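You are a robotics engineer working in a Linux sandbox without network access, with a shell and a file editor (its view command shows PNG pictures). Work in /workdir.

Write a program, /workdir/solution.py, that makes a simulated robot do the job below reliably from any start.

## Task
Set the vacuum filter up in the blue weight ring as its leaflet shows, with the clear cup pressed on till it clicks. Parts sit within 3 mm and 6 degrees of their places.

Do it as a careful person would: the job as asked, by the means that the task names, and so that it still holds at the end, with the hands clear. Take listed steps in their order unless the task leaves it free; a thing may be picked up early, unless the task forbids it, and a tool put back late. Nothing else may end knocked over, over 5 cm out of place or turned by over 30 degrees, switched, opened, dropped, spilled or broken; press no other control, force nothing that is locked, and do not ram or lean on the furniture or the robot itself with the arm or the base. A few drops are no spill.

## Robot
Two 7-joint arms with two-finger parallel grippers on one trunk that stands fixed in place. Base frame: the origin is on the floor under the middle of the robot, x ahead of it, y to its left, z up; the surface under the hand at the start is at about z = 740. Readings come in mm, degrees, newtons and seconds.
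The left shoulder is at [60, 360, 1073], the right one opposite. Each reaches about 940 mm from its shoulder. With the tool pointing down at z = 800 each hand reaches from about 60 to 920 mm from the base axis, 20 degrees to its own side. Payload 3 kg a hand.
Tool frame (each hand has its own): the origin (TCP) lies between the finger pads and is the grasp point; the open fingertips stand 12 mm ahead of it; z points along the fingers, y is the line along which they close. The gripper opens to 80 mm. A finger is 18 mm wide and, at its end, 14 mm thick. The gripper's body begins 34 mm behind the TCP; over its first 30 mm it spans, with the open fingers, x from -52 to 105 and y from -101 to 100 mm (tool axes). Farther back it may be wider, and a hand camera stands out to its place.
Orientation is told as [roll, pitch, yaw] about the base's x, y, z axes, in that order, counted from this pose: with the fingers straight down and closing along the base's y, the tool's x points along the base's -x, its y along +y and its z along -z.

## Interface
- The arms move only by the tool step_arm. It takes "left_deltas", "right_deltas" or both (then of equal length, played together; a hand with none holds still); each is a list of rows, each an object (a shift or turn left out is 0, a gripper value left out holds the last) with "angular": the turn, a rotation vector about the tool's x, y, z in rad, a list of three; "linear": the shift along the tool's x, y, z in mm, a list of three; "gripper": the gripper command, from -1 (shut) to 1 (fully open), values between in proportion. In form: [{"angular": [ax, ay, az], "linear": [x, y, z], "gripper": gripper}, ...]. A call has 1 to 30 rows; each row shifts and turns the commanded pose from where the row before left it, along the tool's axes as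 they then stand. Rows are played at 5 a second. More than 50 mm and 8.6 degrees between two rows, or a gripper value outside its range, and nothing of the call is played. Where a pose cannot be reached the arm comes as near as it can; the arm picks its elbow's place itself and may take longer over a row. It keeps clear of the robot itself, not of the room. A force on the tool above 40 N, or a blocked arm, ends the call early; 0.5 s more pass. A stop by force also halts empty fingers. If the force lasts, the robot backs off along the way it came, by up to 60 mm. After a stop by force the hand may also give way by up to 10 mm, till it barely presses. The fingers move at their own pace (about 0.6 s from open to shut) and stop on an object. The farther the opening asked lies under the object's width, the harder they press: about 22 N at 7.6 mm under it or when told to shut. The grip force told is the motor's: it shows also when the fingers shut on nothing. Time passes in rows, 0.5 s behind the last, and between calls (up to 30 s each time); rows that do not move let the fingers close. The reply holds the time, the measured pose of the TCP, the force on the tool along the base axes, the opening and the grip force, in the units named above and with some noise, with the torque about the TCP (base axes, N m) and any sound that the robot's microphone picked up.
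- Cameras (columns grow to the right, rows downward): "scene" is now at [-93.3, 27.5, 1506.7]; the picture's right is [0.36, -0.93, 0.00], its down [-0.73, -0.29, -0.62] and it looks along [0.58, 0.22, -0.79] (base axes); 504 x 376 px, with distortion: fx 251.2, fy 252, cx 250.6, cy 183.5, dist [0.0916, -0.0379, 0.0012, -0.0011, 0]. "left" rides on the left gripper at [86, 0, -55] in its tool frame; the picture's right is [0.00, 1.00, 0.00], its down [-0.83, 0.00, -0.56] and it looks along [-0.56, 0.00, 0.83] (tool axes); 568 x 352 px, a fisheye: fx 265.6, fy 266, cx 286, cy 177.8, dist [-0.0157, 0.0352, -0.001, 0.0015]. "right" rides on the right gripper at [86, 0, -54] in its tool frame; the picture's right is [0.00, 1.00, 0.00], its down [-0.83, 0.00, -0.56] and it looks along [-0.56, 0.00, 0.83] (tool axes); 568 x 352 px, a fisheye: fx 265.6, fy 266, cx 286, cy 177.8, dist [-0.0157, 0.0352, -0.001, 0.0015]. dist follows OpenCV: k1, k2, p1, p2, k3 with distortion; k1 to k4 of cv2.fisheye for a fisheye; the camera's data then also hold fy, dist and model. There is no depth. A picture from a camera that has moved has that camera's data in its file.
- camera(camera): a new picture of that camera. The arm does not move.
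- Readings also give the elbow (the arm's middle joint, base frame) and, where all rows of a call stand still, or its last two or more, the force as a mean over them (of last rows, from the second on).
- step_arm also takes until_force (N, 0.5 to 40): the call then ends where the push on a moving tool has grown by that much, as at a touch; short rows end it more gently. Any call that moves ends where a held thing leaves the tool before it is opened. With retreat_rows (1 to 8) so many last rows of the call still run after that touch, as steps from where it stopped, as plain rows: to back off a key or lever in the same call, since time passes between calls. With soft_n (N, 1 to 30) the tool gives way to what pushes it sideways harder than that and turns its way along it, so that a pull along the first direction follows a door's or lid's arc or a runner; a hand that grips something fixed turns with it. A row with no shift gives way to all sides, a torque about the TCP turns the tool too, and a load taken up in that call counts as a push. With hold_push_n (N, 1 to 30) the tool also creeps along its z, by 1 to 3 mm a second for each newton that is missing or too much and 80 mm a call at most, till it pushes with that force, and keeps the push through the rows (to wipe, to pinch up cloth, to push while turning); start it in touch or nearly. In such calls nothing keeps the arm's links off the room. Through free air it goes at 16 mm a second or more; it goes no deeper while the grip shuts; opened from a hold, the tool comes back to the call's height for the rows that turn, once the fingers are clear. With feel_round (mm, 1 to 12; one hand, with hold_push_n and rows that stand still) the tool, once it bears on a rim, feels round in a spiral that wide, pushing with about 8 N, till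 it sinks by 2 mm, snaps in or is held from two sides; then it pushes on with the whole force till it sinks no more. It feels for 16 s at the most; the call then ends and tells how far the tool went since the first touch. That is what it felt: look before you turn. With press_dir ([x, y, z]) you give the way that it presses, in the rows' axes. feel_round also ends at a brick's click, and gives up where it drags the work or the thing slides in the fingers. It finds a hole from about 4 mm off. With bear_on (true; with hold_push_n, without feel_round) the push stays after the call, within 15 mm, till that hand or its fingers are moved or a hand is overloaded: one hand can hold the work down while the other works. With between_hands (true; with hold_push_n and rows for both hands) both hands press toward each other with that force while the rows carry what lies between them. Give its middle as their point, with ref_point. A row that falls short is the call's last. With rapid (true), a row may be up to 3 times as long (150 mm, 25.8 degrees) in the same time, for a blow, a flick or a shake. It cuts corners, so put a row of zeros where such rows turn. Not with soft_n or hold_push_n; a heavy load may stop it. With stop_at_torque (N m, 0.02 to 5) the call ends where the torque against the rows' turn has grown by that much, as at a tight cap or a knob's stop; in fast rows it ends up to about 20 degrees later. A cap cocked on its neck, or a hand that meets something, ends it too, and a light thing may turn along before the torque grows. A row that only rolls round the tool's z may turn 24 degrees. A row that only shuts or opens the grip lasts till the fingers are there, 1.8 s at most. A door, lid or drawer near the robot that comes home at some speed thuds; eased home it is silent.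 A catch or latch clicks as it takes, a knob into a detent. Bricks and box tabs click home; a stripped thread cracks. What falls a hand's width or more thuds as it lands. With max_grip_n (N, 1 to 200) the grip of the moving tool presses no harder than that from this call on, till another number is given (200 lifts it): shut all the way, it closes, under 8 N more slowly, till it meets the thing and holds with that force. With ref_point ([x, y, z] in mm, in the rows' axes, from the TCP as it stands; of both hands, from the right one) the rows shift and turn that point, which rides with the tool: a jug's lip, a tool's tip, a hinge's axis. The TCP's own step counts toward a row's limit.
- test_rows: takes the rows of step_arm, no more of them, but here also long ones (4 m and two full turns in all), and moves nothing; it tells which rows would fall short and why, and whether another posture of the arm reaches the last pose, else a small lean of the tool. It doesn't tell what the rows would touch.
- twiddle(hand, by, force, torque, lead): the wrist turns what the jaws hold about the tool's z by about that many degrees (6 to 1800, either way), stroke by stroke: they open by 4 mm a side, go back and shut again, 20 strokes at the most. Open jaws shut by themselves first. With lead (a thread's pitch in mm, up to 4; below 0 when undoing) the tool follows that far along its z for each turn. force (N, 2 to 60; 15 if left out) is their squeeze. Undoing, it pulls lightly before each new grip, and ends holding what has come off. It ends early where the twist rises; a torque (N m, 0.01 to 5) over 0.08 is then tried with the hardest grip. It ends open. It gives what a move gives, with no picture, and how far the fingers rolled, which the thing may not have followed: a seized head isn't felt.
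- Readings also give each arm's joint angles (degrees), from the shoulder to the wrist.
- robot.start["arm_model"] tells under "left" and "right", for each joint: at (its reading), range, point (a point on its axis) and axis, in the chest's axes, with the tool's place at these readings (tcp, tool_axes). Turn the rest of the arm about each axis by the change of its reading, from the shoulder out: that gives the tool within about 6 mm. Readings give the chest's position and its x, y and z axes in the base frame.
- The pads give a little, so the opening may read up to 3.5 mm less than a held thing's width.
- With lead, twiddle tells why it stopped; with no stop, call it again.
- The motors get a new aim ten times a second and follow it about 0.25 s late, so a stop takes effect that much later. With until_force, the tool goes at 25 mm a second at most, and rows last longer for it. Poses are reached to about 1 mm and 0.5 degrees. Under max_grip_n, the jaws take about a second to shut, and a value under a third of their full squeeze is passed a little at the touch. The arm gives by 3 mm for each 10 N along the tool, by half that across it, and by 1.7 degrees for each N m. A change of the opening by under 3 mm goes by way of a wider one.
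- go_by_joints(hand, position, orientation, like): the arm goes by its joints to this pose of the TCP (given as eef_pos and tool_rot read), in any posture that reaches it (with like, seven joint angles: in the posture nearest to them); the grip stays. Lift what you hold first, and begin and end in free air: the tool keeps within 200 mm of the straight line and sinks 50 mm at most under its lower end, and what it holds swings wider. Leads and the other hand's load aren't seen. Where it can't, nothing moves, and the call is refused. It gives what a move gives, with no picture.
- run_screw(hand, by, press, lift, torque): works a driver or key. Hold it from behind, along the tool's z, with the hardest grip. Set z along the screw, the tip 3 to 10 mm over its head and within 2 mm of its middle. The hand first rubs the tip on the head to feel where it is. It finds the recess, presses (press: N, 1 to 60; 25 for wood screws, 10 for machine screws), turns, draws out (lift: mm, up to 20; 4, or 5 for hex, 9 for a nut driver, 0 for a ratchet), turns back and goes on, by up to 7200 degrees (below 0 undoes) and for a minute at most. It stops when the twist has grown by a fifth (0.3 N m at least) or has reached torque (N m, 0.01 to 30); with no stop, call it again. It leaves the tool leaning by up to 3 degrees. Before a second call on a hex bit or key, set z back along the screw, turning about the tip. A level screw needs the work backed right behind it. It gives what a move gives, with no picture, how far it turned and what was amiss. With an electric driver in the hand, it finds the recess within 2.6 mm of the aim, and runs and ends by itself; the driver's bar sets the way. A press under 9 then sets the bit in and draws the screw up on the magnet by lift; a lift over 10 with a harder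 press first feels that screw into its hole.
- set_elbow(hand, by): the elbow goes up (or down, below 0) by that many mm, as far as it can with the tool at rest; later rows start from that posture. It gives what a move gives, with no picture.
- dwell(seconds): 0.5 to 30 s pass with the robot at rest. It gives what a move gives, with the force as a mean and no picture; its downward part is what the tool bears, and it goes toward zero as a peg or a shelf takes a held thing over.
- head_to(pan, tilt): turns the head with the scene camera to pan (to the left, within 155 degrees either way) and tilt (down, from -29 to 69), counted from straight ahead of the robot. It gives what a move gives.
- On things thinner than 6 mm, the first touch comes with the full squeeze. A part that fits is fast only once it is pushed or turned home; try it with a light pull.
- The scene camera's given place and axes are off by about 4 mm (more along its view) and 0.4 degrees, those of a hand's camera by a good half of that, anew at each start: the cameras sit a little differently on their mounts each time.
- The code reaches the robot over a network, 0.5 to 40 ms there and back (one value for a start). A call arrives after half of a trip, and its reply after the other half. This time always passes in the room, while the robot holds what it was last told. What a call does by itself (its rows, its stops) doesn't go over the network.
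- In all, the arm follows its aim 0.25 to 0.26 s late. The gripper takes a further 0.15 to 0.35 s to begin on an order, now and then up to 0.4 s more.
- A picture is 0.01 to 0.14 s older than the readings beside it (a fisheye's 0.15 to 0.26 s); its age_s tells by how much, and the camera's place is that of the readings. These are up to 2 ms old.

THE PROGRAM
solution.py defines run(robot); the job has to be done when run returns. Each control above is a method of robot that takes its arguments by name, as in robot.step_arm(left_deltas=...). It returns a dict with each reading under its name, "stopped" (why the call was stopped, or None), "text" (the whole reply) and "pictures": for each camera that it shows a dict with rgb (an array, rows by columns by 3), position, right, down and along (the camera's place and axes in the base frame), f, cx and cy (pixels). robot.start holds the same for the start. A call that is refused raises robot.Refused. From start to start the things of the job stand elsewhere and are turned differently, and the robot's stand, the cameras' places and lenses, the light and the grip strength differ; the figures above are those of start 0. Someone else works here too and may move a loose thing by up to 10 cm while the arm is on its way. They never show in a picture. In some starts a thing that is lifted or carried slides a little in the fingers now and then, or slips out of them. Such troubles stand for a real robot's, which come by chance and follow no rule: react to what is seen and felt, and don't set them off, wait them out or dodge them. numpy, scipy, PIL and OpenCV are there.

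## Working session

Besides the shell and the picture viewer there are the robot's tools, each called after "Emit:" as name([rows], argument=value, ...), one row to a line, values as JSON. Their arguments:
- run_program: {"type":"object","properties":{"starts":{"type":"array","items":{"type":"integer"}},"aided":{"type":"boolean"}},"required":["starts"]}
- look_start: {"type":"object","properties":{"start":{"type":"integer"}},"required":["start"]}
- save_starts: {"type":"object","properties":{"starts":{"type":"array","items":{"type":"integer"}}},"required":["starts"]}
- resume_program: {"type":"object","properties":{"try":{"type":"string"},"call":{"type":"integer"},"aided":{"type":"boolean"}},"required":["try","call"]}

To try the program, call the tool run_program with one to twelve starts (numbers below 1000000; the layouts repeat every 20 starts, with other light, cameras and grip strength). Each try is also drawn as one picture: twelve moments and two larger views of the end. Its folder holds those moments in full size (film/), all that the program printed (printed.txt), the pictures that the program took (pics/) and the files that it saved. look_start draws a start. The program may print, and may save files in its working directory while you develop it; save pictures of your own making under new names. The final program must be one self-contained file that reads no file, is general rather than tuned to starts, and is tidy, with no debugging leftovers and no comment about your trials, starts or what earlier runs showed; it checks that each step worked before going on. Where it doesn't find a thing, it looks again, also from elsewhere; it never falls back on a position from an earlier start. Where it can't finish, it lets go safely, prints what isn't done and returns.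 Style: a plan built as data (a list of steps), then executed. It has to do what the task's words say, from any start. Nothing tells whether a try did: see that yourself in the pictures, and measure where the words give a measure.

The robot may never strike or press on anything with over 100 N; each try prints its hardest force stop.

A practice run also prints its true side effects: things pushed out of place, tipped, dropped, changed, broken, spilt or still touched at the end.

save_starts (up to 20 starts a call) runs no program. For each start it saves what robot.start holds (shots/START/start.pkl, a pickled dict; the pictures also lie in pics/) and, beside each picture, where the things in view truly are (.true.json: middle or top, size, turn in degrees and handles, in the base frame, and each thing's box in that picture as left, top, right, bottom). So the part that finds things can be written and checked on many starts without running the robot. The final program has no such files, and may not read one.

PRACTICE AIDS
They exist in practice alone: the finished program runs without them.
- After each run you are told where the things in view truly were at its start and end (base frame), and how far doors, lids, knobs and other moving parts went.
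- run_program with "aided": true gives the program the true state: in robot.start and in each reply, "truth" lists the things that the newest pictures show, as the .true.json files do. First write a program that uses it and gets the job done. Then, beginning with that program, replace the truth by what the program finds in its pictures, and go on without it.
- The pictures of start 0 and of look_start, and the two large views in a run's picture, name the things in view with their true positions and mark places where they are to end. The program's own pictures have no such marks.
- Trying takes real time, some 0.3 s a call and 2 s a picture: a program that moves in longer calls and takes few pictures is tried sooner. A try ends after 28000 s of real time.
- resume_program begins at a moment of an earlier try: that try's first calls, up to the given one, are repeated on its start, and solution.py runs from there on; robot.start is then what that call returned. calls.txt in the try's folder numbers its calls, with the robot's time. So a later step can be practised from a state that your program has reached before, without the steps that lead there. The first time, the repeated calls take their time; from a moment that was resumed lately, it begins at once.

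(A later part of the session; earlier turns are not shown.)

Emit:
run_program(starts=[20,21,22,23,24,25,26,27,28,29], aided=true)

```text
start 20: the program crashed; ended at 8 s after 7 calls; force stops 0; side effects: none; picture: runs/009_start20/film.png
truly, at the start (base frame, mm): flask weight ring middle [508.0, 156.0, 753.0], turned -25.0 degrees; side-arm flask middle [679.0, 49.0, 792.0], turned -92.0 degrees; rubber bung middle [430.0, 353.0, 751.0], turned -78.0 degrees; funnel base middle [625.0, -52.0, 776.0], turned -91.0 degrees; sieve plate middle [547.0, -50.0, 792.0], turned -91.0 degrees; filter disc middle [472.0, -49.0, 793.0], turned -91.0 degrees; funnel lid middle [366.0, 199.0, 753.0], turned 107.0 degrees; funnel cup middle [653.0, 155.0, 774.0], turned 59.0 degrees; exhaust poppet middle [526.0, 430.0, 757.0], turned -90.0 degrees; pump vane middle [575.0, 430.0, 771.0], turned -90.0 degrees; exhaust cap middle [430.0, 560.0, 755.0], turned -90.0 degrees; drive coupling middle [495.0, 540.0, 750.0], turned -90.0 degrees; pump vane middle [622.0, 430.0, 771.0], turned -90.0 degrees; rotor stand middle [600.0, 430.0, 753.0], turned -90.0 degrees; funnel stand middle [547.0, -50.0, 765.0], turned -91.0 degrees; brass thumb nut middle [495.0, 605.0, 748.0], turned -90.0 degrees
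truly, at the end (base frame, mm): flask weight ring middle [508.0, 156.0, 753.0], turned -25.0 degrees; side-arm flask middle [679.0, 49.0, 792.0], turned -92.0 degrees; rubber bung middle [430.0, 353.0, 751.0], turned -78.0 degrees; funnel base middle [625.0, -52.0, 776.0], turned -91.0 degrees; sieve plate middle [547.0, -50.0, 792.0], turned -91.0 degrees; filter disc middle [472.0, -49.0, 793.0], turned -91.0 degrees; funnel lid middle [366.0, 199.0, 753.0], turned 107.0 degrees; funnel cup middle [653.0, 155.0, 774.0], turned 59.0 degrees; brown carton left bottom flap middle [428.0, -495.0, 748.0], turned to 0.0 degrees (shut 90.0, open 0.0); brown carton front bottom flap middle [424.0, -525.0, 742.0], turned to 0.0 degrees (shut 90.0, open 0.0); exhaust poppet middle [526.0, 430.0, 757.0], turned -90.0 degrees; brown carton left wall middle [515.0, -495.0, 748.0], turned to 2.0 degrees (shut 90.0, open 0.0); pump vane middle [575.0, 430.0, 771.0], turned -90.0 degrees; brown carton middle [515.0, -525.0, 742.0], turned -90.0 degrees; brown carton back bottom flap middle [424.0, -675.0, 751.0], turned to 0.0 degrees (shut 90.0, open 0.0); heads jar middle [490.0, -335.0, 761.0], turned -90.0 degrees
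truly, parts that move: brown carton left bottom flap turns from 90 (shut) to 0 (open) degrees: 0 at the start, 0 to 0 on the way, 0 at the end; brown carton front bottom flap turns from 90 (shut) to 0 (open) degrees: 0 at the start, 0 to 0 on the way, 0 at the end; brown carton left wall turns from 90 (shut) to 0 (open) degrees: 2 at the start, 2 to 2 on the way, 2 at the end; brown carton back bottom flap turns from 90 (shut) to 0 (open) degrees: 0 at the start, 0 to 0 on the way, 0 at the end
Traceback (most recent call last):
  File "solution.py", line 60, in run
    for v in V: A.move([*v,1070],rpy(0,8,0)); snap(A,'survey')
                                              ~~~~^^^^^^^^^^^^
  File "solution.py", line 52, in snap
    LOG.append(dict(tag=tag,hand=A.hand,pic=r['pictures'][A.hand],pos=r[A.hand+'_eef_pos'],rot=r[A.hand+'_tool_rot'],gap=A.gap,truth=truth(r)))
                                                                      ~^^^^^^^^^^^^^^^^^^^
KeyError: 'left_eef_pos'

start 21: the program crashed; ended at 9 s after 7 calls; force stops 0; side effects: none; picture: runs/009_start21/film.png
truly, at the start (base frame, mm): flask weight ring middle [515.0, -54.0, 753.0], turned 176.0 degrees; side-arm flask middle [415.0, 103.0, 792.0], turned -68.0 degrees; rubber bung middle [311.0, -136.0, 751.0], turned 44.0 degrees; funnel base middle [589.0, -205.0, 776.0], turned -73.0 degrees; sieve plate middle [515.0, -228.0, 792.0], turned -73.0 degrees; filter disc middle [443.0, -251.0, 793.0], turned -73.0 degrees; funnel lid middle [340.0, 205.0, 753.0], turned 132.0 degrees; funnel cup middle [332.0, -44.0, 774.0], turned -104.0 degrees; shipping label middle [515.0, -450.0, 815.0], turned -90.0 degrees; tails jar middle [420.0, -325.0, 761.0], turned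 -90.0 degrees; label feeder middle [541.0, -450.0, 777.0], turned -90.0 degrees; main jar middle [390.0, -405.0, 761.0], turned -90.0 degrees; funnel stand middle [515.0, -228.0, 765.0], turned -73.0 degrees; slotted rotor middle [574.0, 280.0, 782.0], turned -90.0 degrees; pump vane middle [522.0, 280.0, 771.0], turned -90.0 degrees; heads jar middle [390.0, -485.0, 761.0], turned -90.0 degrees
truly, at the end (base frame, mm): flask weight ring middle [515.0, -54.0, 753.0], turned 176.0 degrees; side-arm flask middle [415.0, 103.0, 792.0], turned -68.0 degrees; rubber bung middle [311.0, -136.0, 751.0], turned 44.0 degrees; funnel base middle [589.0, -205.0, 776.0], turned -73.0 degrees; sieve plate middle [515.0, -228.0, 792.0], turned -73.0 degrees; filter disc middle [443.0, -251.0, 793.0], turned -73.0 degrees; funnel lid middle [340.0, 205.0, 753.0], turned 132.0 degrees; funnel cup middle [332.0, -44.0, 774.0], turned -104.0 degrees; exhaust poppet middle [426.0, 280.0, 757.0], turned -90.0 degrees; pump vane middle [475.0, 280.0, 771.0], turned -90.0 degrees; shipping label middle [515.0, -450.0, 815.0], turned -90.0 degrees; heads jar middle [390.0, -485.0, 761.0], turned -90.0 degrees; drive coupling middle [395.0, 390.0, 750.0], turned -90.0 degrees; exhaust cap middle [330.0, 410.0, 755.0], turned -90.0 degrees; pump vane middle [522.0, 280.0, 771.0], turned -90.0 degrees; main jar middle [390.0, -405.0, 761.0], turned -90.0 degrees
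Traceback (most recent call last):
  File "solution.py", line 60, in run
    for v in V: A.move([*v,1070],rpy(0,8,0)); snap(A,'survey')
                                              ~~~~^^^^^^^^^^^^
  File "solution.py", line 52, in snap
    LOG.append(dict(tag=tag,hand=A.hand,pic=r['pictures'][A.hand],pos=r[A.hand+'_eef_pos'],rot=r[A.hand+'_tool_rot'],gap=A.gap,truth=truth(r)))
                                                                      ~^^^^^^^^^^^^^^^^^^^
KeyError: 'left_eef_pos'

start 22: the program crashed; ended at 9 s after 7 calls; force stops 0; side effects: none; picture: runs/009_start22/film.png
truly, at the start (base frame, mm): flask weight ring middle [513.0, 44.0, 753.0], turned 161.0 degrees; side-arm flask middle [653.0, 115.0, 792.0], turned 119.0 degrees; rubber bung middle [446.0, 236.0, 751.0], turned 96.0 degrees; funnel base middle [620.0, -134.0, 776.0], turned -89.0 degrees; sieve plate middle [542.0, -135.0, 792.0], turned -89.0 degrees; filter disc middle [467.0, -136.0, 793.0], turned -89.0 degrees; funnel lid middle [388.0, -143.0, 753.0], turned 91.0 degrees; funnel cup middle [339.0, 29.0, 774.0], turned 29.0 degrees; slotted rotor middle [624.0, 330.0, 782.0], turned -90.0 degrees; pump vane middle [572.0, 330.0, 771.0], turned -90.0 degrees; pump vane middle [525.0, 330.0, 771.0], turned -90.0 degrees; rotor stand middle [550.0, 330.0, 753.0], turned -90.0 degrees; funnel stand middle [542.0, -135.0, 765.0], turned -89.0 degrees; exhaust poppet middle [476.0, 330.0, 757.0], turned -90.0 degrees; shipping label middle [565.0, -400.0, 815.0], turned -90.0 degrees; tails jar middle [470.0, -275.0, 761.0], turned -90.0 degrees
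truly, at the end (base frame, mm): flask weight ring middle [513.0, 44.0, 753.0], turned 161.0 degrees; side-arm flask middle [653.0, 115.0, 792.0], turned 119.0 degrees; rubber bung middle [446.0, 236.0, 751.0], turned 96.0 degrees; funnel base middle [620.0, -134.0, 776.0], turned -89.0 degrees; sieve plate middle [542.0, -135.0, 792.0], turned -89.0 degrees; filter disc middle [467.0, -136.0, 793.0], turned -89.0 degrees; funnel lid middle [388.0, -143.0, 753.0], turned 91.0 degrees; funnel cup middle [339.0, 29.0, 774.0], turned 29.0 degrees; exhaust poppet middle [476.0, 330.0, 757.0], turned -90.0 degrees; pump vane middle [525.0, 330.0, 771.0], turned -90.0 degrees; heads jar middle [440.0, -435.0, 761.0], turned -90.0 degrees; exhaust cap middle [380.0, 460.0, 755.0], turned -90.0 degrees; brown carton left bottom flap middle [378.0, -595.0, 748.0], turned to 0.0 degrees (shut 90.0, open 0.0); cold pack middle [355.0, -390.0, 751.0], turned -90.0 degrees; drive coupling middle [445.0, 440.0, 750.0], turned -90.0 degrees; shipping label middle [565.0, -400.0, 815.0], turned -90.0 degrees
truly, parts that move: brown carton left bottom flap turns from 90 (shut) to 0 (open) degrees: 0 at the start, 0 to 0 on the way, 0 at the end
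Traceback (most recent call last):
  File "solution.py", line 60, in run
    for v in V: A.move([*v,1070],rpy(0,8,0)); snap(A,'survey')
                                              ~~~~^^^^^^^^^^^^
  File "solution.py", line 52, in snap
    LOG.append(dict(tag=tag,hand=A.hand,pic=r['pictures'][A.hand],pos=r[A.hand+'_eef_pos'],rot=r[A.hand+'_tool_rot'],gap=A.gap,truth=truth(r)))
                                                                      ~^^^^^^^^^^^^^^^^^^^
KeyError: 'left_eef_pos'

start 23: the program crashed; ended at 9 s after 7 calls; force stops 0; side effects: none; picture: runs/009_start23/film.png
truly, at the start (base frame, mm): flask weight ring middle [542.0, -42.0, 753.0], turned -71.0 degrees; side-arm flask middle [427.0, 104.0, 792.0], turned 29.0 degrees; rubber bung middle [421.0, -87.0, 751.0], turned -22.0 degrees; funnel base middle [592.0, -215.0, 776.0], turned -98.0 degrees; sieve plate middle [515.0, -204.0, 792.0], turned -98.0 degrees; filter disc middle [441.0, -193.0, 793.0], turned -98.0 degrees; funnel lid middle [320.0, 135.0, 753.0], turned -162.0 degrees; funnel cup middle [318.0, -93.0, 774.0], turned 64.0 degrees; tails jar middle [420.0, -325.0, 761.0], turned -90.0 degrees; funnel stand middle [515.0, -204.0, 765.0], turned -98.0 degrees; shipping label middle [515.0, -450.0, 815.0], turned -90.0 degrees; slotted rotor middle [574.0, 280.0, 782.0], turned -90.0 degrees; pump vane middle [522.0, 280.0, 771.0], turned -90.0 degrees; main jar middle [390.0, -405.0, 761.0], turned -90.0 degrees; pump vane middle [475.0, 280.0, 771.0], turned -90.0 degrees; label feeder middle [541.0, -450.0, 777.0], turned -90.0 degrees
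truly, at the end (base frame, mm): flask weight ring middle [542.0, -42.0, 753.0], turned -71.0 degrees; side-arm flask middle [427.0, 104.0, 792.0], turned 29.0 degrees; rubber bung middle [421.0, -87.0, 751.0], turned -22.0 degrees; funnel base middle [592.0, -215.0, 776.0], turned -98.0 degrees; sieve plate middle [515.0, -204.0, 792.0], turned -98.0 degrees; filter disc middle [441.0, -193.0, 793.0], turned -98.0 degrees; funnel lid middle [320.0, 135.0, 753.0], turned -162.0 degrees; funnel cup middle [318.0, -93.0, 774.0], turned 64.0 degrees; shipping label middle [515.0, -450.0, 815.0], turned -90.0 degrees; exhaust poppet middle [426.0, 280.0, 757.0], turned -90.0 degrees; pump vane middle [475.0, 280.0, 771.0], turned -90.0 degrees; heads jar middle [390.0, -485.0, 761.0], turned -90.0 degrees; drive coupling middle [395.0, 390.0, 750.0], turned -90.0 degrees; exhaust cap middle [330.0, 410.0, 755.0], turned -90.0 degrees; main jar middle [390.0, -405.0, 761.0], turned -90.0 degrees; pump vane middle [522.0, 280.0, 771.0], turned -90.0 degrees
Traceback (most recent call last):
  File "solution.py", line 60, in run
    for v in V: A.move([*v,1070],rpy(0,8,0)); snap(A,'survey')
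                                              ~~~~^^^^^^^^^^^^
  File "solution.py", line 52, in snap
    LOG.append(dict(tag=tag,hand=A.hand,pic=r['pictures'][A.hand],pos=r[A.hand+'_eef_pos'],rot=r[A.hand+'_tool_rot'],gap=A.gap,truth=truth(r)))
                                                                      ~^^^^^^^^^^^^^^^^^^^
KeyError: 'left_eef_pos'

start 24: the program crashed; ended at 9 s after 7 calls; force stops 0; side effects: none; picture: runs/009_start24/film.png
truly, at the start (base frame, mm): flask weight ring middle [316.0, 46.0, 753.0], turned -24.0 degrees; side-arm flask middle [486.0, 38.0, 792.0], turned 51.0 degrees; rubber bung middle [286.0, -118.0, 751.0], turned -86.0 degrees; funnel base middle [585.0, -111.0, 776.0], turned -84.0 degrees; sieve plate middle [508.0, -119.0, 792.0], turned -84.0 degrees; filter disc middle [433.0, -127.0, 793.0], turned -84.0 degrees; funnel lid middle [360.0, 211.0, 753.0], turned 94.0 degrees; funnel cup middle [619.0, 93.0, 774.0], turned 44.0 degrees; slotted rotor middle [574.0, 330.0, 782.0], turned -90.0 degrees; pump vane middle [522.0, 330.0, 771.0], turned -90.0 degrees; pump vane middle [475.0, 330.0, 771.0], turned -90.0 degrees; rotor stand middle [500.0, 330.0, 753.0], turned -90.0 degrees; exhaust poppet middle [426.0, 330.0, 757.0], turned -90.0 degrees; shipping label middle [515.0, -400.0, 815.0], turned -90.0 degrees; funnel stand middle [508.0, -119.0, 765.0], turned -84.0 degrees; rotary vane stage leaflet middle [778.0, 520.0, 873.0], turned -90.0 degrees
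truly, at the end (base frame, mm): flask weight ring middle [316.0, 46.0, 753.0], turned -24.0 degrees; side-arm flask middle [486.0, 38.0, 792.0], turned 51.0 degrees; rubber bung middle [286.0, -118.0, 751.0], turned -86.0 degrees; funnel base middle [585.0, -111.0, 776.0], turned -84.0 degrees; sieve plate middle [508.0, -119.0, 792.0], turned -84.0 degrees; filter disc middle [433.0, -127.0, 793.0], turned -84.0 degrees; funnel lid middle [360.0, 211.0, 753.0], turned 94.0 degrees; funnel cup middle [619.0, 93.0, 774.0], turned 44.0 degrees; exhaust poppet middle [426.0, 330.0, 757.0], turned -90.0 degrees; pump vane middle [475.0, 330.0, 771.0], turned -90.0 degrees; heads jar middle [390.0, -435.0, 761.0], turned -90.0 degrees; shipping label middle [515.0, -400.0, 815.0], turned -90.0 degrees; pump vane middle [522.0, 330.0, 771.0], turned -90.0 degrees; drive coupling middle [395.0, 440.0, 750.0], turned -90.0 degrees; rotor stand middle [500.0, 330.0, 753.0], turned -90.0 degrees; brown carton left bottom flap middle [328.0, -595.0, 748.0], turned to 0.0 degrees (shut 90.0, open 0.0)
truly, parts that move: brown carton left bottom flap turns from 90 (shut) to 0 (open) degrees: 0 at the start, 0 to 0 on the way, 0 at the end
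Traceback (most recent call last):
  File "solution.py", line 60, in run
    for v in V: A.move([*v,1070],rpy(0,8,0)); snap(A,'survey')
                                              ~~~~^^^^^^^^^^^^
  File "solution.py", line 52, in snap
    LOG.append(dict(tag=tag,hand=A.hand,pic=r['pictures'][A.hand],pos=r[A.hand+'_eef_pos'],rot=r[A.hand+'_tool_rot'],gap=A.gap,truth=truth(r)))
                                                                      ~^^^^^^^^^^^^^^^^^^^
KeyError: 'left_eef_pos'

start 25: the program crashed; ended at 9 s after 7 calls; force stops 0; side effects: none; picture: runs/009_start25/film.png
truly, at the start (base frame, mm): flask weight ring middle [434.0, -119.0, 753.0], turned 11.0 degrees; side-arm flask middle [576.0, -68.0, 792.0], turned 144.0 degrees; rubber bung middle [287.0, -148.0, 751.0], turned 5.0 degrees; funnel base middle [592.0, -287.0, 776.0], turned -99.0 degrees; sieve plate middle [515.0, -275.0, 792.0], turned -99.0 degrees; filter disc middle [441.0, -263.0, 793.0], turned -99.0 degrees; funnel lid middle [311.0, 207.0, 753.0], turned -125.0 degrees; funnel cup middle [393.0, 68.0, 774.0], turned -92.0 degrees; shipping label middle [515.0, -500.0, 815.0], turned -90.0 degrees; funnel stand middle [515.0, -275.0, 765.0], turned -99.0 degrees; tails jar middle [420.0, -375.0, 761.0], turned -90.0 degrees; label feeder middle [541.0, -500.0, 777.0], turned -90.0 degrees; pump vane middle [475.0, 230.0, 771.0], turned -90.0 degrees; pump vane middle [522.0, 230.0, 771.0], turned -90.0 degrees; exhaust poppet middle [426.0, 230.0, 757.0], turned -90.0 degrees; slotted rotor middle [574.0, 230.0, 782.0], turned -90.0 degrees
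truly, at the end (base frame, mm): flask weight ring middle [434.0, -119.0, 753.0], turned 11.0 degrees; side-arm flask middle [576.0, -68.0, 792.0], turned 144.0 degrees; rubber bung middle [287.0, -148.0, 751.0], turned 5.0 degrees; funnel base middle [592.0, -287.0, 776.0], turned -99.0 degrees; sieve plate middle [515.0, -275.0, 792.0], turned -99.0 degrees; filter disc middle [441.0, -263.0, 793.0], turned -99.0 degrees; funnel lid middle [311.0, 207.0, 753.0], turned -125.0 degrees; funnel cup middle [393.0, 68.0, 774.0], turned -92.0 degrees; shipping label middle [515.0, -500.0, 815.0], turned -90.0 degrees; exhaust cap middle [330.0, 360.0, 755.0], turned -90.0 degrees; drive coupling middle [395.0, 340.0, 750.0], turned -90.0 degrees; heads jar middle [390.0, -535.0, 761.0], turned -90.0 degrees; main jar middle [390.0, -455.0, 761.0], turned -90.0 degrees; exhaust poppet middle [426.0, 230.0, 757.0], turned -90.0 degrees; pump vane middle [475.0, 230.0, 771.0], turned -90.0 degrees; cold pack middle [305.0, -490.0, 751.0], turned -90.0 degrees
Traceback (most recent call last):
  File "solution.py", line 60, in run
    for v in V: A.move([*v,1070],rpy(0,8,0)); snap(A,'survey')
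                                              ~~~~^^^^^^^^^^^^
  File "solution.py", line 52, in snap
    LOG.append(dict(tag=tag,hand=A.hand,pic=r['pictures'][A.hand],pos=r[A.hand+'_eef_pos'],rot=r[A.hand+'_tool_rot'],gap=A.gap,truth=truth(r)))
                                                                      ~^^^^^^^^^^^^^^^^^^^
KeyError: 'left_eef_pos'

start 26: the program crashed; ended at 9 s after 7 calls; force stops 0; side effects: none; picture: runs/009_start26/film.png
truly, at the start (base frame, mm): flask weight ring middle [615.0, -116.0, 753.0], turned -98.0 degrees; side-arm flask middle [491.0, -196.0, 792.0], turned 82.0 degrees; rubber bung middle [735.0, -180.0, 751.0], turned 161.0 degrees; funnel base middle [753.0, -292.0, 776.0], turned -96.0 degrees; sieve plate middle [676.0, -284.0, 792.0], turned -96.0 degrees; filter disc middle [601.0, -275.0, 793.0], turned -96.0 degrees; funnel lid middle [533.0, 54.0, 753.0], turned -136.0 degrees; funnel cup middle [747.0, -18.0, 774.0], turned -97.0 degrees; tails jar middle [570.0, -375.0, 761.0], turned -90.0 degrees; main jar middle [540.0, -455.0, 761.0], turned -90.0 degrees; shipping label middle [665.0, -500.0, 815.0], turned -90.0 degrees; funnel stand middle [676.0, -284.0, 765.0], turned -96.0 degrees; pump vane middle [672.0, 230.0, 771.0], turned -90.0 degrees; pump vane middle [625.0, 230.0, 771.0], turned -90.0 degrees; slotted rotor middle [724.0, 230.0, 782.0], turned -90.0 degrees; rotor stand middle [650.0, 230.0, 753.0], turned -90.0 degrees
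truly, at the end (base frame, mm): flask weight ring middle [615.0, -116.0, 753.0], turned -98.0 degrees; side-arm flask middle [491.0, -196.0, 792.0], turned 82.0 degrees; rubber bung middle [735.0, -180.0, 751.0], turned 161.0 degrees; funnel base middle [753.0, -292.0, 776.0], turned -96.0 degrees; sieve plate middle [676.0, -284.0, 792.0], turned -96.0 degrees; filter disc middle [601.0, -275.0, 793.0], turned -96.0 degrees; funnel lid middle [533.0, 54.0, 753.0], turned -136.0 degrees; funnel cup middle [747.0, -18.0, 774.0], turned -97.0 degrees; exhaust cap middle [480.0, 360.0, 755.0], turned -90.0 degrees; cold pack middle [455.0, -490.0, 751.0], turned -90.0 degrees; inlet strainer middle [480.0, 440.0, 752.0], turned -90.0 degrees; drive coupling middle [545.0, 340.0, 750.0], turned -90.0 degrees; brass thumb nut middle [545.0, 405.0, 748.0], turned -90.0 degrees; heads jar middle [540.0, -535.0, 761.0], turned -90.0 degrees; main jar middle [540.0, -455.0, 761.0], turned -90.0 degrees; exhaust poppet middle [576.0, 230.0, 757.0], turned -90.0 degrees
Traceback (most recent call last):
  File "solution.py", line 60, in run
    for v in V: A.move([*v,1070],rpy(0,8,0)); snap(A,'survey')
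                                              ~~~~^^^^^^^^^^^^
  File "solution.py", line 52, in snap
    LOG.append(dict(tag=tag,hand=A.hand,pic=r['pictures'][A.hand],pos=r[A.hand+'_eef_pos'],rot=r[A.hand+'_tool_rot'],gap=A.gap,truth=truth(r)))
                                                                      ~^^^^^^^^^^^^^^^^^^^
KeyError: 'left_eef_pos'

start 27: the program crashed; ended at 9 s after 7 calls; force stops 0; side effects: none; picture: runs/009_start27/film.png
truly, at the start (base frame, mm): flask weight ring middle [609.0, 42.0, 753.0], turned -10.0 degrees; side-arm flask middle [744.0, 168.0, 792.0], turned 81.0 degrees; rubber bung middle [483.0, 148.0, 751.0], turned 13.0 degrees; funnel base middle [635.0, -128.0, 776.0], turned -92.0 degrees; sieve plate middle [557.0, -126.0, 792.0], turned -92.0 degrees; filter disc middle [482.0, -124.0, 793.0], turned -92.0 degrees; funnel lid middle [539.0, 278.0, 753.0], turned 12.0 degrees; funnel cup middle [594.0, 174.0, 774.0], turned -34.0 degrees; funnel stand middle [557.0, -126.0, 765.0], turned -92.0 degrees; tails jar middle [570.0, -225.0, 761.0], turned -90.0 degrees; main jar middle [540.0, -305.0, 761.0], turned -90.0 degrees; pump vane middle [625.0, 380.0, 771.0], turned -90.0 degrees; exhaust poppet middle [576.0, 380.0, 757.0], turned -90.0 degrees; cold pack middle [455.0, -340.0, 751.0], turned -90.0 degrees; pump vane middle [672.0, 380.0, 771.0], turned -90.0 degrees; shipping label middle [665.0, -350.0, 815.0], turned -90.0 degrees
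truly, at the end (base frame, mm): flask weight ring middle [609.0, 42.0, 753.0], turned -10.0 degrees; side-arm flask middle [744.0, 168.0, 792.0], turned 81.0 degrees; rubber bung middle [483.0, 148.0, 751.0], turned 13.0 degrees; funnel base middle [635.0, -128.0, 776.0], turned -92.0 degrees; sieve plate middle [557.0, -126.0, 792.0], turned -92.0 degrees; filter disc middle [482.0, -124.0, 793.0], turned -92.0 degrees; funnel lid middle [539.0, 278.0, 753.0], turned 12.0 degrees; funnel cup middle [594.0, 174.0, 774.0], turned -34.0 degrees; brown carton left bottom flap middle [478.0, -545.0, 748.0], turned to 0.0 degrees (shut 90.0, open 0.0); brown carton front bottom flap middle [474.0, -575.0, 742.0], turned to 0.0 degrees (shut 90.0, open 0.0); exhaust poppet middle [576.0, 380.0, 757.0], turned -90.0 degrees; exhaust cap middle [480.0, 510.0, 755.0], turned -90.0 degrees; cold pack middle [455.0, -340.0, 751.0], turned -90.0 degrees; heads jar middle [540.0, -385.0, 761.0], turned -90.0 degrees; pump vane middle [625.0, 380.0, 771.0], turned -90.0 degrees; drive coupling middle [545.0, 490.0, 750.0], turned -90.0 degrees
truly, parts that move: brown carton left bottom flap turns from 90 (shut) to 0 (open) degrees: 0 at the start, 0 to 0 on the way, 0 at the end; brown carton front bottom flap turns from 90 (shut) to 0 (open) degrees: 0 at the start, 0 to 0 on the way, 0 at the end
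Traceback (most recent call last):
  File "solution.py", line 60, in run
    for v in V: A.move([*v,1070],rpy(0,8,0)); snap(A,'survey')
                                              ~~~~^^^^^^^^^^^^
  File "solution.py", line 52, in snap
    LOG.append(dict(tag=tag,hand=A.hand,pic=r['pictures'][A.hand],pos=r[A.hand+'_eef_pos'],rot=r[A.hand+'_tool_rot'],gap=A.gap,truth=truth(r)))
                                                                      ~^^^^^^^^^^^^^^^^^^^
KeyError: 'left_eef_pos'

start 28: the program crashed; ended at 9 s after 7 calls; force stops 0; side effects: none; picture: runs/009_start28/film.png
truly, at the start (base frame, mm): flask weight ring middle [489.0, -50.0, 753.0], turned 165.0 degrees; side-arm flask middle [662.0, 4.0, 792.0], turned -168.0 degrees; rubber bung middle [731.0, -183.0, 751.0], turned -4.0 degrees; funnel base middle [661.0, -252.0, 776.0], turned -103.0 degrees; sieve plate middle [585.0, -234.0, 792.0], turned -103.0 degrees; filter disc middle [512.0, -216.0, 793.0], turned -103.0 degrees; funnel lid middle [512.0, 112.0, 753.0], turned -44.0 degrees; funnel cup middle [613.0, 139.0, 774.0], turned 76.0 degrees; pump vane middle [625.0, 280.0, 771.0], turned -90.0 degrees; pump vane middle [672.0, 280.0, 771.0], turned -90.0 degrees; slotted rotor middle [724.0, 280.0, 782.0], turned -90.0 degrees; exhaust poppet middle [576.0, 280.0, 757.0], turned -90.0 degrees; rotor stand middle [650.0, 280.0, 753.0], turned -90.0 degrees; funnel stand middle [585.0, -234.0, 765.0], turned -103.0 degrees; tails jar middle [570.0, -325.0, 761.0], turned -90.0 degrees; main jar middle [540.0, -405.0, 761.0], turned -90.0 degrees
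truly, at the end (base frame, mm): flask weight ring middle [489.0, -50.0, 753.0], turned 165.0 degrees; side-arm flask middle [662.0, 4.0, 792.0], turned -168.0 degrees; rubber bung middle [731.0, -183.0, 751.0], turned -4.0 degrees; funnel base middle [661.0, -252.0, 776.0], turned -103.0 degrees; sieve plate middle [585.0, -234.0, 792.0], turned -103.0 degrees; filter disc middle [512.0, -216.0, 793.0], turned -103.0 degrees; funnel lid middle [512.0, 112.0, 753.0], turned -44.0 degrees; funnel cup middle [613.0, 139.0, 774.0], turned 76.0 degrees; exhaust cap middle [480.0, 410.0, 755.0], turned -90.0 degrees; cold pack middle [455.0, -440.0, 751.0], turned -90.0 degrees; drive coupling middle [545.0, 390.0, 750.0], turned -90.0 degrees; exhaust poppet middle [576.0, 280.0, 757.0], turned -90.0 degrees; heads jar middle [540.0, -485.0, 761.0], turned -90.0 degrees; inlet strainer middle [480.0, 490.0, 752.0], turned -90.0 degrees; main jar middle [540.0, -405.0, 761.0], turned -90.0 degrees; brown carton left bottom flap middle [478.0, -645.0, 748.0], turned to 0.0 degrees (shut 90.0, open 0.0)
truly, parts that move: brown carton left bottom flap turns from 90 (shut) to 0 (open) degrees: 0 at the start, 0 to 0 on the way, 0 at the end
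Traceback (most recent call last):
  File "solution.py", line 60, in run
    for v in V: A.move([*v,1070],rpy(0,8,0)); snap(A,'survey')
                                              ~~~~^^^^^^^^^^^^
  File "solution.py", line 52, in snap
    LOG.append(dict(tag=tag,hand=A.hand,pic=r['pictures'][A.hand],pos=r[A.hand+'_eef_pos'],rot=r[A.hand+'_tool_rot'],gap=A.gap,truth=truth(r)))
                                                                      ~^^^^^^^^^^^^^^^^^^^
KeyError: 'left_eef_pos'

start 29: the program crashed; ended at 9 s after 7 calls; force stops 0; side effects: none; picture: runs/009_start29/film.png
truly, at the start (base frame, mm): flask weight ring middle [570.0, 90.0, 753.0], turned -101.0 degrees; side-arm flask middle [731.0, 105.0, 792.0], turned -130.0 degrees; rubber bung middle [384.0, 270.0, 751.0], turned 166.0 degrees; funnel base middle [591.0, -61.0, 776.0], turned -61.0 degrees; sieve plate middle [523.0, -99.0, 792.0], turned -61.0 degrees; filter disc middle [457.0, -135.0, 793.0], turned -61.0 degrees; funnel lid middle [474.0, 259.0, 753.0], turned 150.0 degrees; funnel cup middle [441.0, 146.0, 774.0], turned -54.0 degrees; funnel stand middle [523.0, -99.0, 765.0], turned -61.0 degrees; tails jar middle [520.0, -225.0, 761.0], turned -90.0 degrees; pump vane middle [575.0, 380.0, 771.0], turned -90.0 degrees; exhaust poppet middle [526.0, 380.0, 757.0], turned -90.0 degrees; pump vane middle [622.0, 380.0, 771.0], turned -90.0 degrees; rotor stand middle [600.0, 380.0, 753.0], turned -90.0 degrees; shipping label middle [615.0, -350.0, 815.0], turned -90.0 degrees; slotted rotor middle [674.0, 380.0, 782.0], turned -90.0 degrees
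truly, at the end (base frame, mm): flask weight ring middle [570.0, 90.0, 753.0], turned -101.0 degrees; side-arm flask middle [731.0, 105.0, 792.0], turned -130.0 degrees; rubber bung middle [384.0, 270.0, 751.0], turned 166.0 degrees; funnel base middle [591.0, -61.0, 776.0], turned -61.0 degrees; sieve plate middle [523.0, -99.0, 792.0], turned -61.0 degrees; filter disc middle [457.0, -135.0, 793.0], turned -61.0 degrees; funnel lid middle [474.0, 259.0, 753.0], turned 150.0 degrees; funnel cup middle [441.0, 146.0, 774.0], turned -54.0 degrees; brown carton left bottom flap middle [428.0, -545.0, 748.0], turned to 0.0 degrees (shut 90.0, open 0.0); exhaust poppet middle [526.0, 380.0, 757.0], turned -90.0 degrees; brown carton front bottom flap middle [424.0, -575.0, 742.0], turned to 0.0 degrees (shut 90.0, open 0.0); pump vane middle [575.0, 380.0, 771.0], turned -90.0 degrees; heads jar middle [490.0, -385.0, 761.0], turned -90.0 degrees; exhaust cap middle [430.0, 510.0, 755.0], turned -90.0 degrees; cold pack middle [405.0, -340.0, 751.0], turned -90.0 degrees; brown carton left wall middle [515.0, -545.0, 748.0], turned to 2.0 degrees (shut 90.0, open 0.0)
truly, parts that move: brown carton left bottom flap turns from 90 (shut) to 0 (open) degrees: 0 at the start, 0 to 0 on the way, 0 at the end; brown carton front bottom flap turns from 90 (shut) to 0 (open) degrees: 0 at the start, 0 to 0 on the way, 0 at the end; brown carton left wall turns from 90 (shut) to 0 (open) degrees: 2 at the start, 2 to 2 on the way, 2 at the end
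Traceback (most recent call last):
  File "solution.py", line 60, in run
    for v in V: A.move([*v,1070],rpy(0,8,0)); snap(A,'survey')
                                              ~~~~^^^^^^^^^^^^
  File "solution.py", line 52, in snap
    LOG.append(dict(tag=tag,hand=A.hand,pic=r['pictures'][A.hand],pos=r[A.hand+'_eef_pos'],rot=r[A.hand+'_tool_rot'],gap=A.gap,truth=truth(r)))
                                                                      ~^^^^^^^^^^^^^^^^^^^
KeyError: 'left_eef_pos'
```

```bash
cd /workdir && ls . dev out runs | head -150 && cat dev/lib0.py dev/e7.py
```

```text
.:
dev
out
pics
runs
shots
solution.py
start0

dev:
c1.py
c2.py
c3.py
c4.py
cam.py
e1.py
e2.py
e3.py
e4.py
e5.py
e6.py
e7.py
lib0.py
mon.py
mont.py
p1.py
prof.py
tab.py

out:
a.png
a2.png
b.png
c.png
d.png
d0.npy
e.png
m0.png
m1.png
m2.png
m3.png
m4.png

runs:
002_start1
003_start0
004_start0
005_start0
006_start0
007_start0
008_start0
009_start20
009_start21
009_start22
009_start23
009_start24
009_start25
009_start26
009_start27
009_start28
009_start29
import numpy as np, cv2, pickle, time
from scipy.spatial.transform import Rotation as Rot
DOWN=np.diag([-1.,1.,-1.])
def rpy(r,p,y): return Rot.from_euler('xyz',[r,p,y],degrees=True).as_matrix()@DOWN
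class Arm:
    def __init__(s,robot,hand,st):
        s.robot=robot; s.hand=hand; s.st=st
    @property
    def r(s): return s.st['r']
    @property
    def pos(s): return np.array(s.r[s.hand+'_eef_pos'])
    @property
    def R(s): return rpy(*s.r[s.hand+'_tool_rot'])
    @property
    def force(s): return np.array(s.r[s.hand+'_ft_force'])
    @property
    def gap(s): return s.r[s.hand+'_finger_gap']
    def rows(s,rows,**kw):
        r=s.robot.step_arm(**{s.hand+'_deltas':rows},**kw); s.st['r']=r
        return r
    def plan(s,pos,R=None,step=45,ang=8,grip=None):
        p0,R0=s.pos,s.R
        R=R0 if R is None else R
        d=np.array(pos,float)-p0
        rv=Rot.from_matrix(R0.T@R).as_rotvec()
        n=max(1,int(np.ceil(max(np.linalg.norm(d)/step,np.degrees(np.linalg.norm(rv))/ang))))
        rows=[]
        for i in range(n):
            Ri=R0@Rot.from_rotvec(rv*i/n).as_matrix()
            row={'linear':(Ri.T@d/n).tolist(),'angular':(rv/n).tolist()}
            if grip is not None: row['gripper']=grip
            rows.append(row)
        return rows
    def move(s,pos,R=None,step=45,ang=8,grip=None,**kw):
        rows=s.plan(pos,R,step,ang,grip)
        for i in range(0,len(rows),30):
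            r=s.rows(rows[i:i+30],**kw)
            if r['stopped']: break
        return r
    def show(s,tag=''):
        r=s.r;h=s.hand
        print(tag,'t',r['time_s'],'pos',r[h+'_eef_pos'],'rot',r[h+'_tool_rot'],'F',r[h+'_ft_force'],'T',r[h+'_wrist_torque'],'gap',r[h+'_finger_gap'],r[h+'_grip_force'],'J',r[h+'_joint angles'],'stop',r['stopped'],{k:v for k,v in r.items() if 'sound' in k or 'heard' in k})
    def pic(s):
        return s.robot.camera(camera=s.hand)['pictures'][s.hand]
def truth(r):
    t=r['truth']
    if isinstance(t,dict): t=t.get('things',t)
    return t
LOG=[]
def snap(A,tag):
    A.robot.dwell(seconds=.6); r=A.robot.camera(camera=A.hand); A.st['r']=r
    LOG.append(dict(tag=tag,hand=A.hand,pic=r['pictures'][A.hand],pos=r[A.hand+'_eef_pos'],rot=r[A.hand+'_tool_rot'],gap=A.gap,truth=truth(r)))
def run(robot):
    st={'r':robot.start}
    L=Arm(robot,'left',st); R=Arm(robot,'right',st)
    park={'left':[350,500,1080],'right':[350,-500,1080]}
    for A in (L,R):
        A.move([*A.pos[:2],max(A.pos[2],1070)]); A.move(park[A.hand])
    for A,V in ((L,[(380,320),(620,320),(620,40)]),(R,[(380,40),(380,-240),(620,-240)])):
        for v in V: A.move([*v,1070],rpy(0,8,0)); snap(A,'survey')
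        A.move(park[A.hand],rpy(0,0,0))
    T={t['name']:t for l in LOG for t in l['truth']}
    ring=np.array(T['flask weight ring']['centre'][:2])
    A=L if ring[1]>0 else R
    sg=1 if A is L else -1
    A.move([*ring,1050],rpy(0,0,0))
    for yaw,z in ((-45,1000),(-45,880),(45,880),(45,1000)):
        A.move([*ring,z],rpy(0,0,yaw)); snap(A,'cal')
    A.move([*ring,1000],rpy(0,0,0))
    for n,z in (('side-arm flask',905),('funnel cup',880),('rubber bung',870),('funnel lid',870),('funnel base',870),('filter disc',870)):
        c=T[n]['centre'][:2]
        if np.hypot(c[0]-60,c[1]-360*sg)>740: continue
        A.move([*c,900],rpy(0,0,0)); A.move([*c,z],rpy(0,0,0)); snap(A,n)
        A.move([*c,900],rpy(0,0,0))
    pickle.dump(LOG,open('log.pkl','wb'))
```

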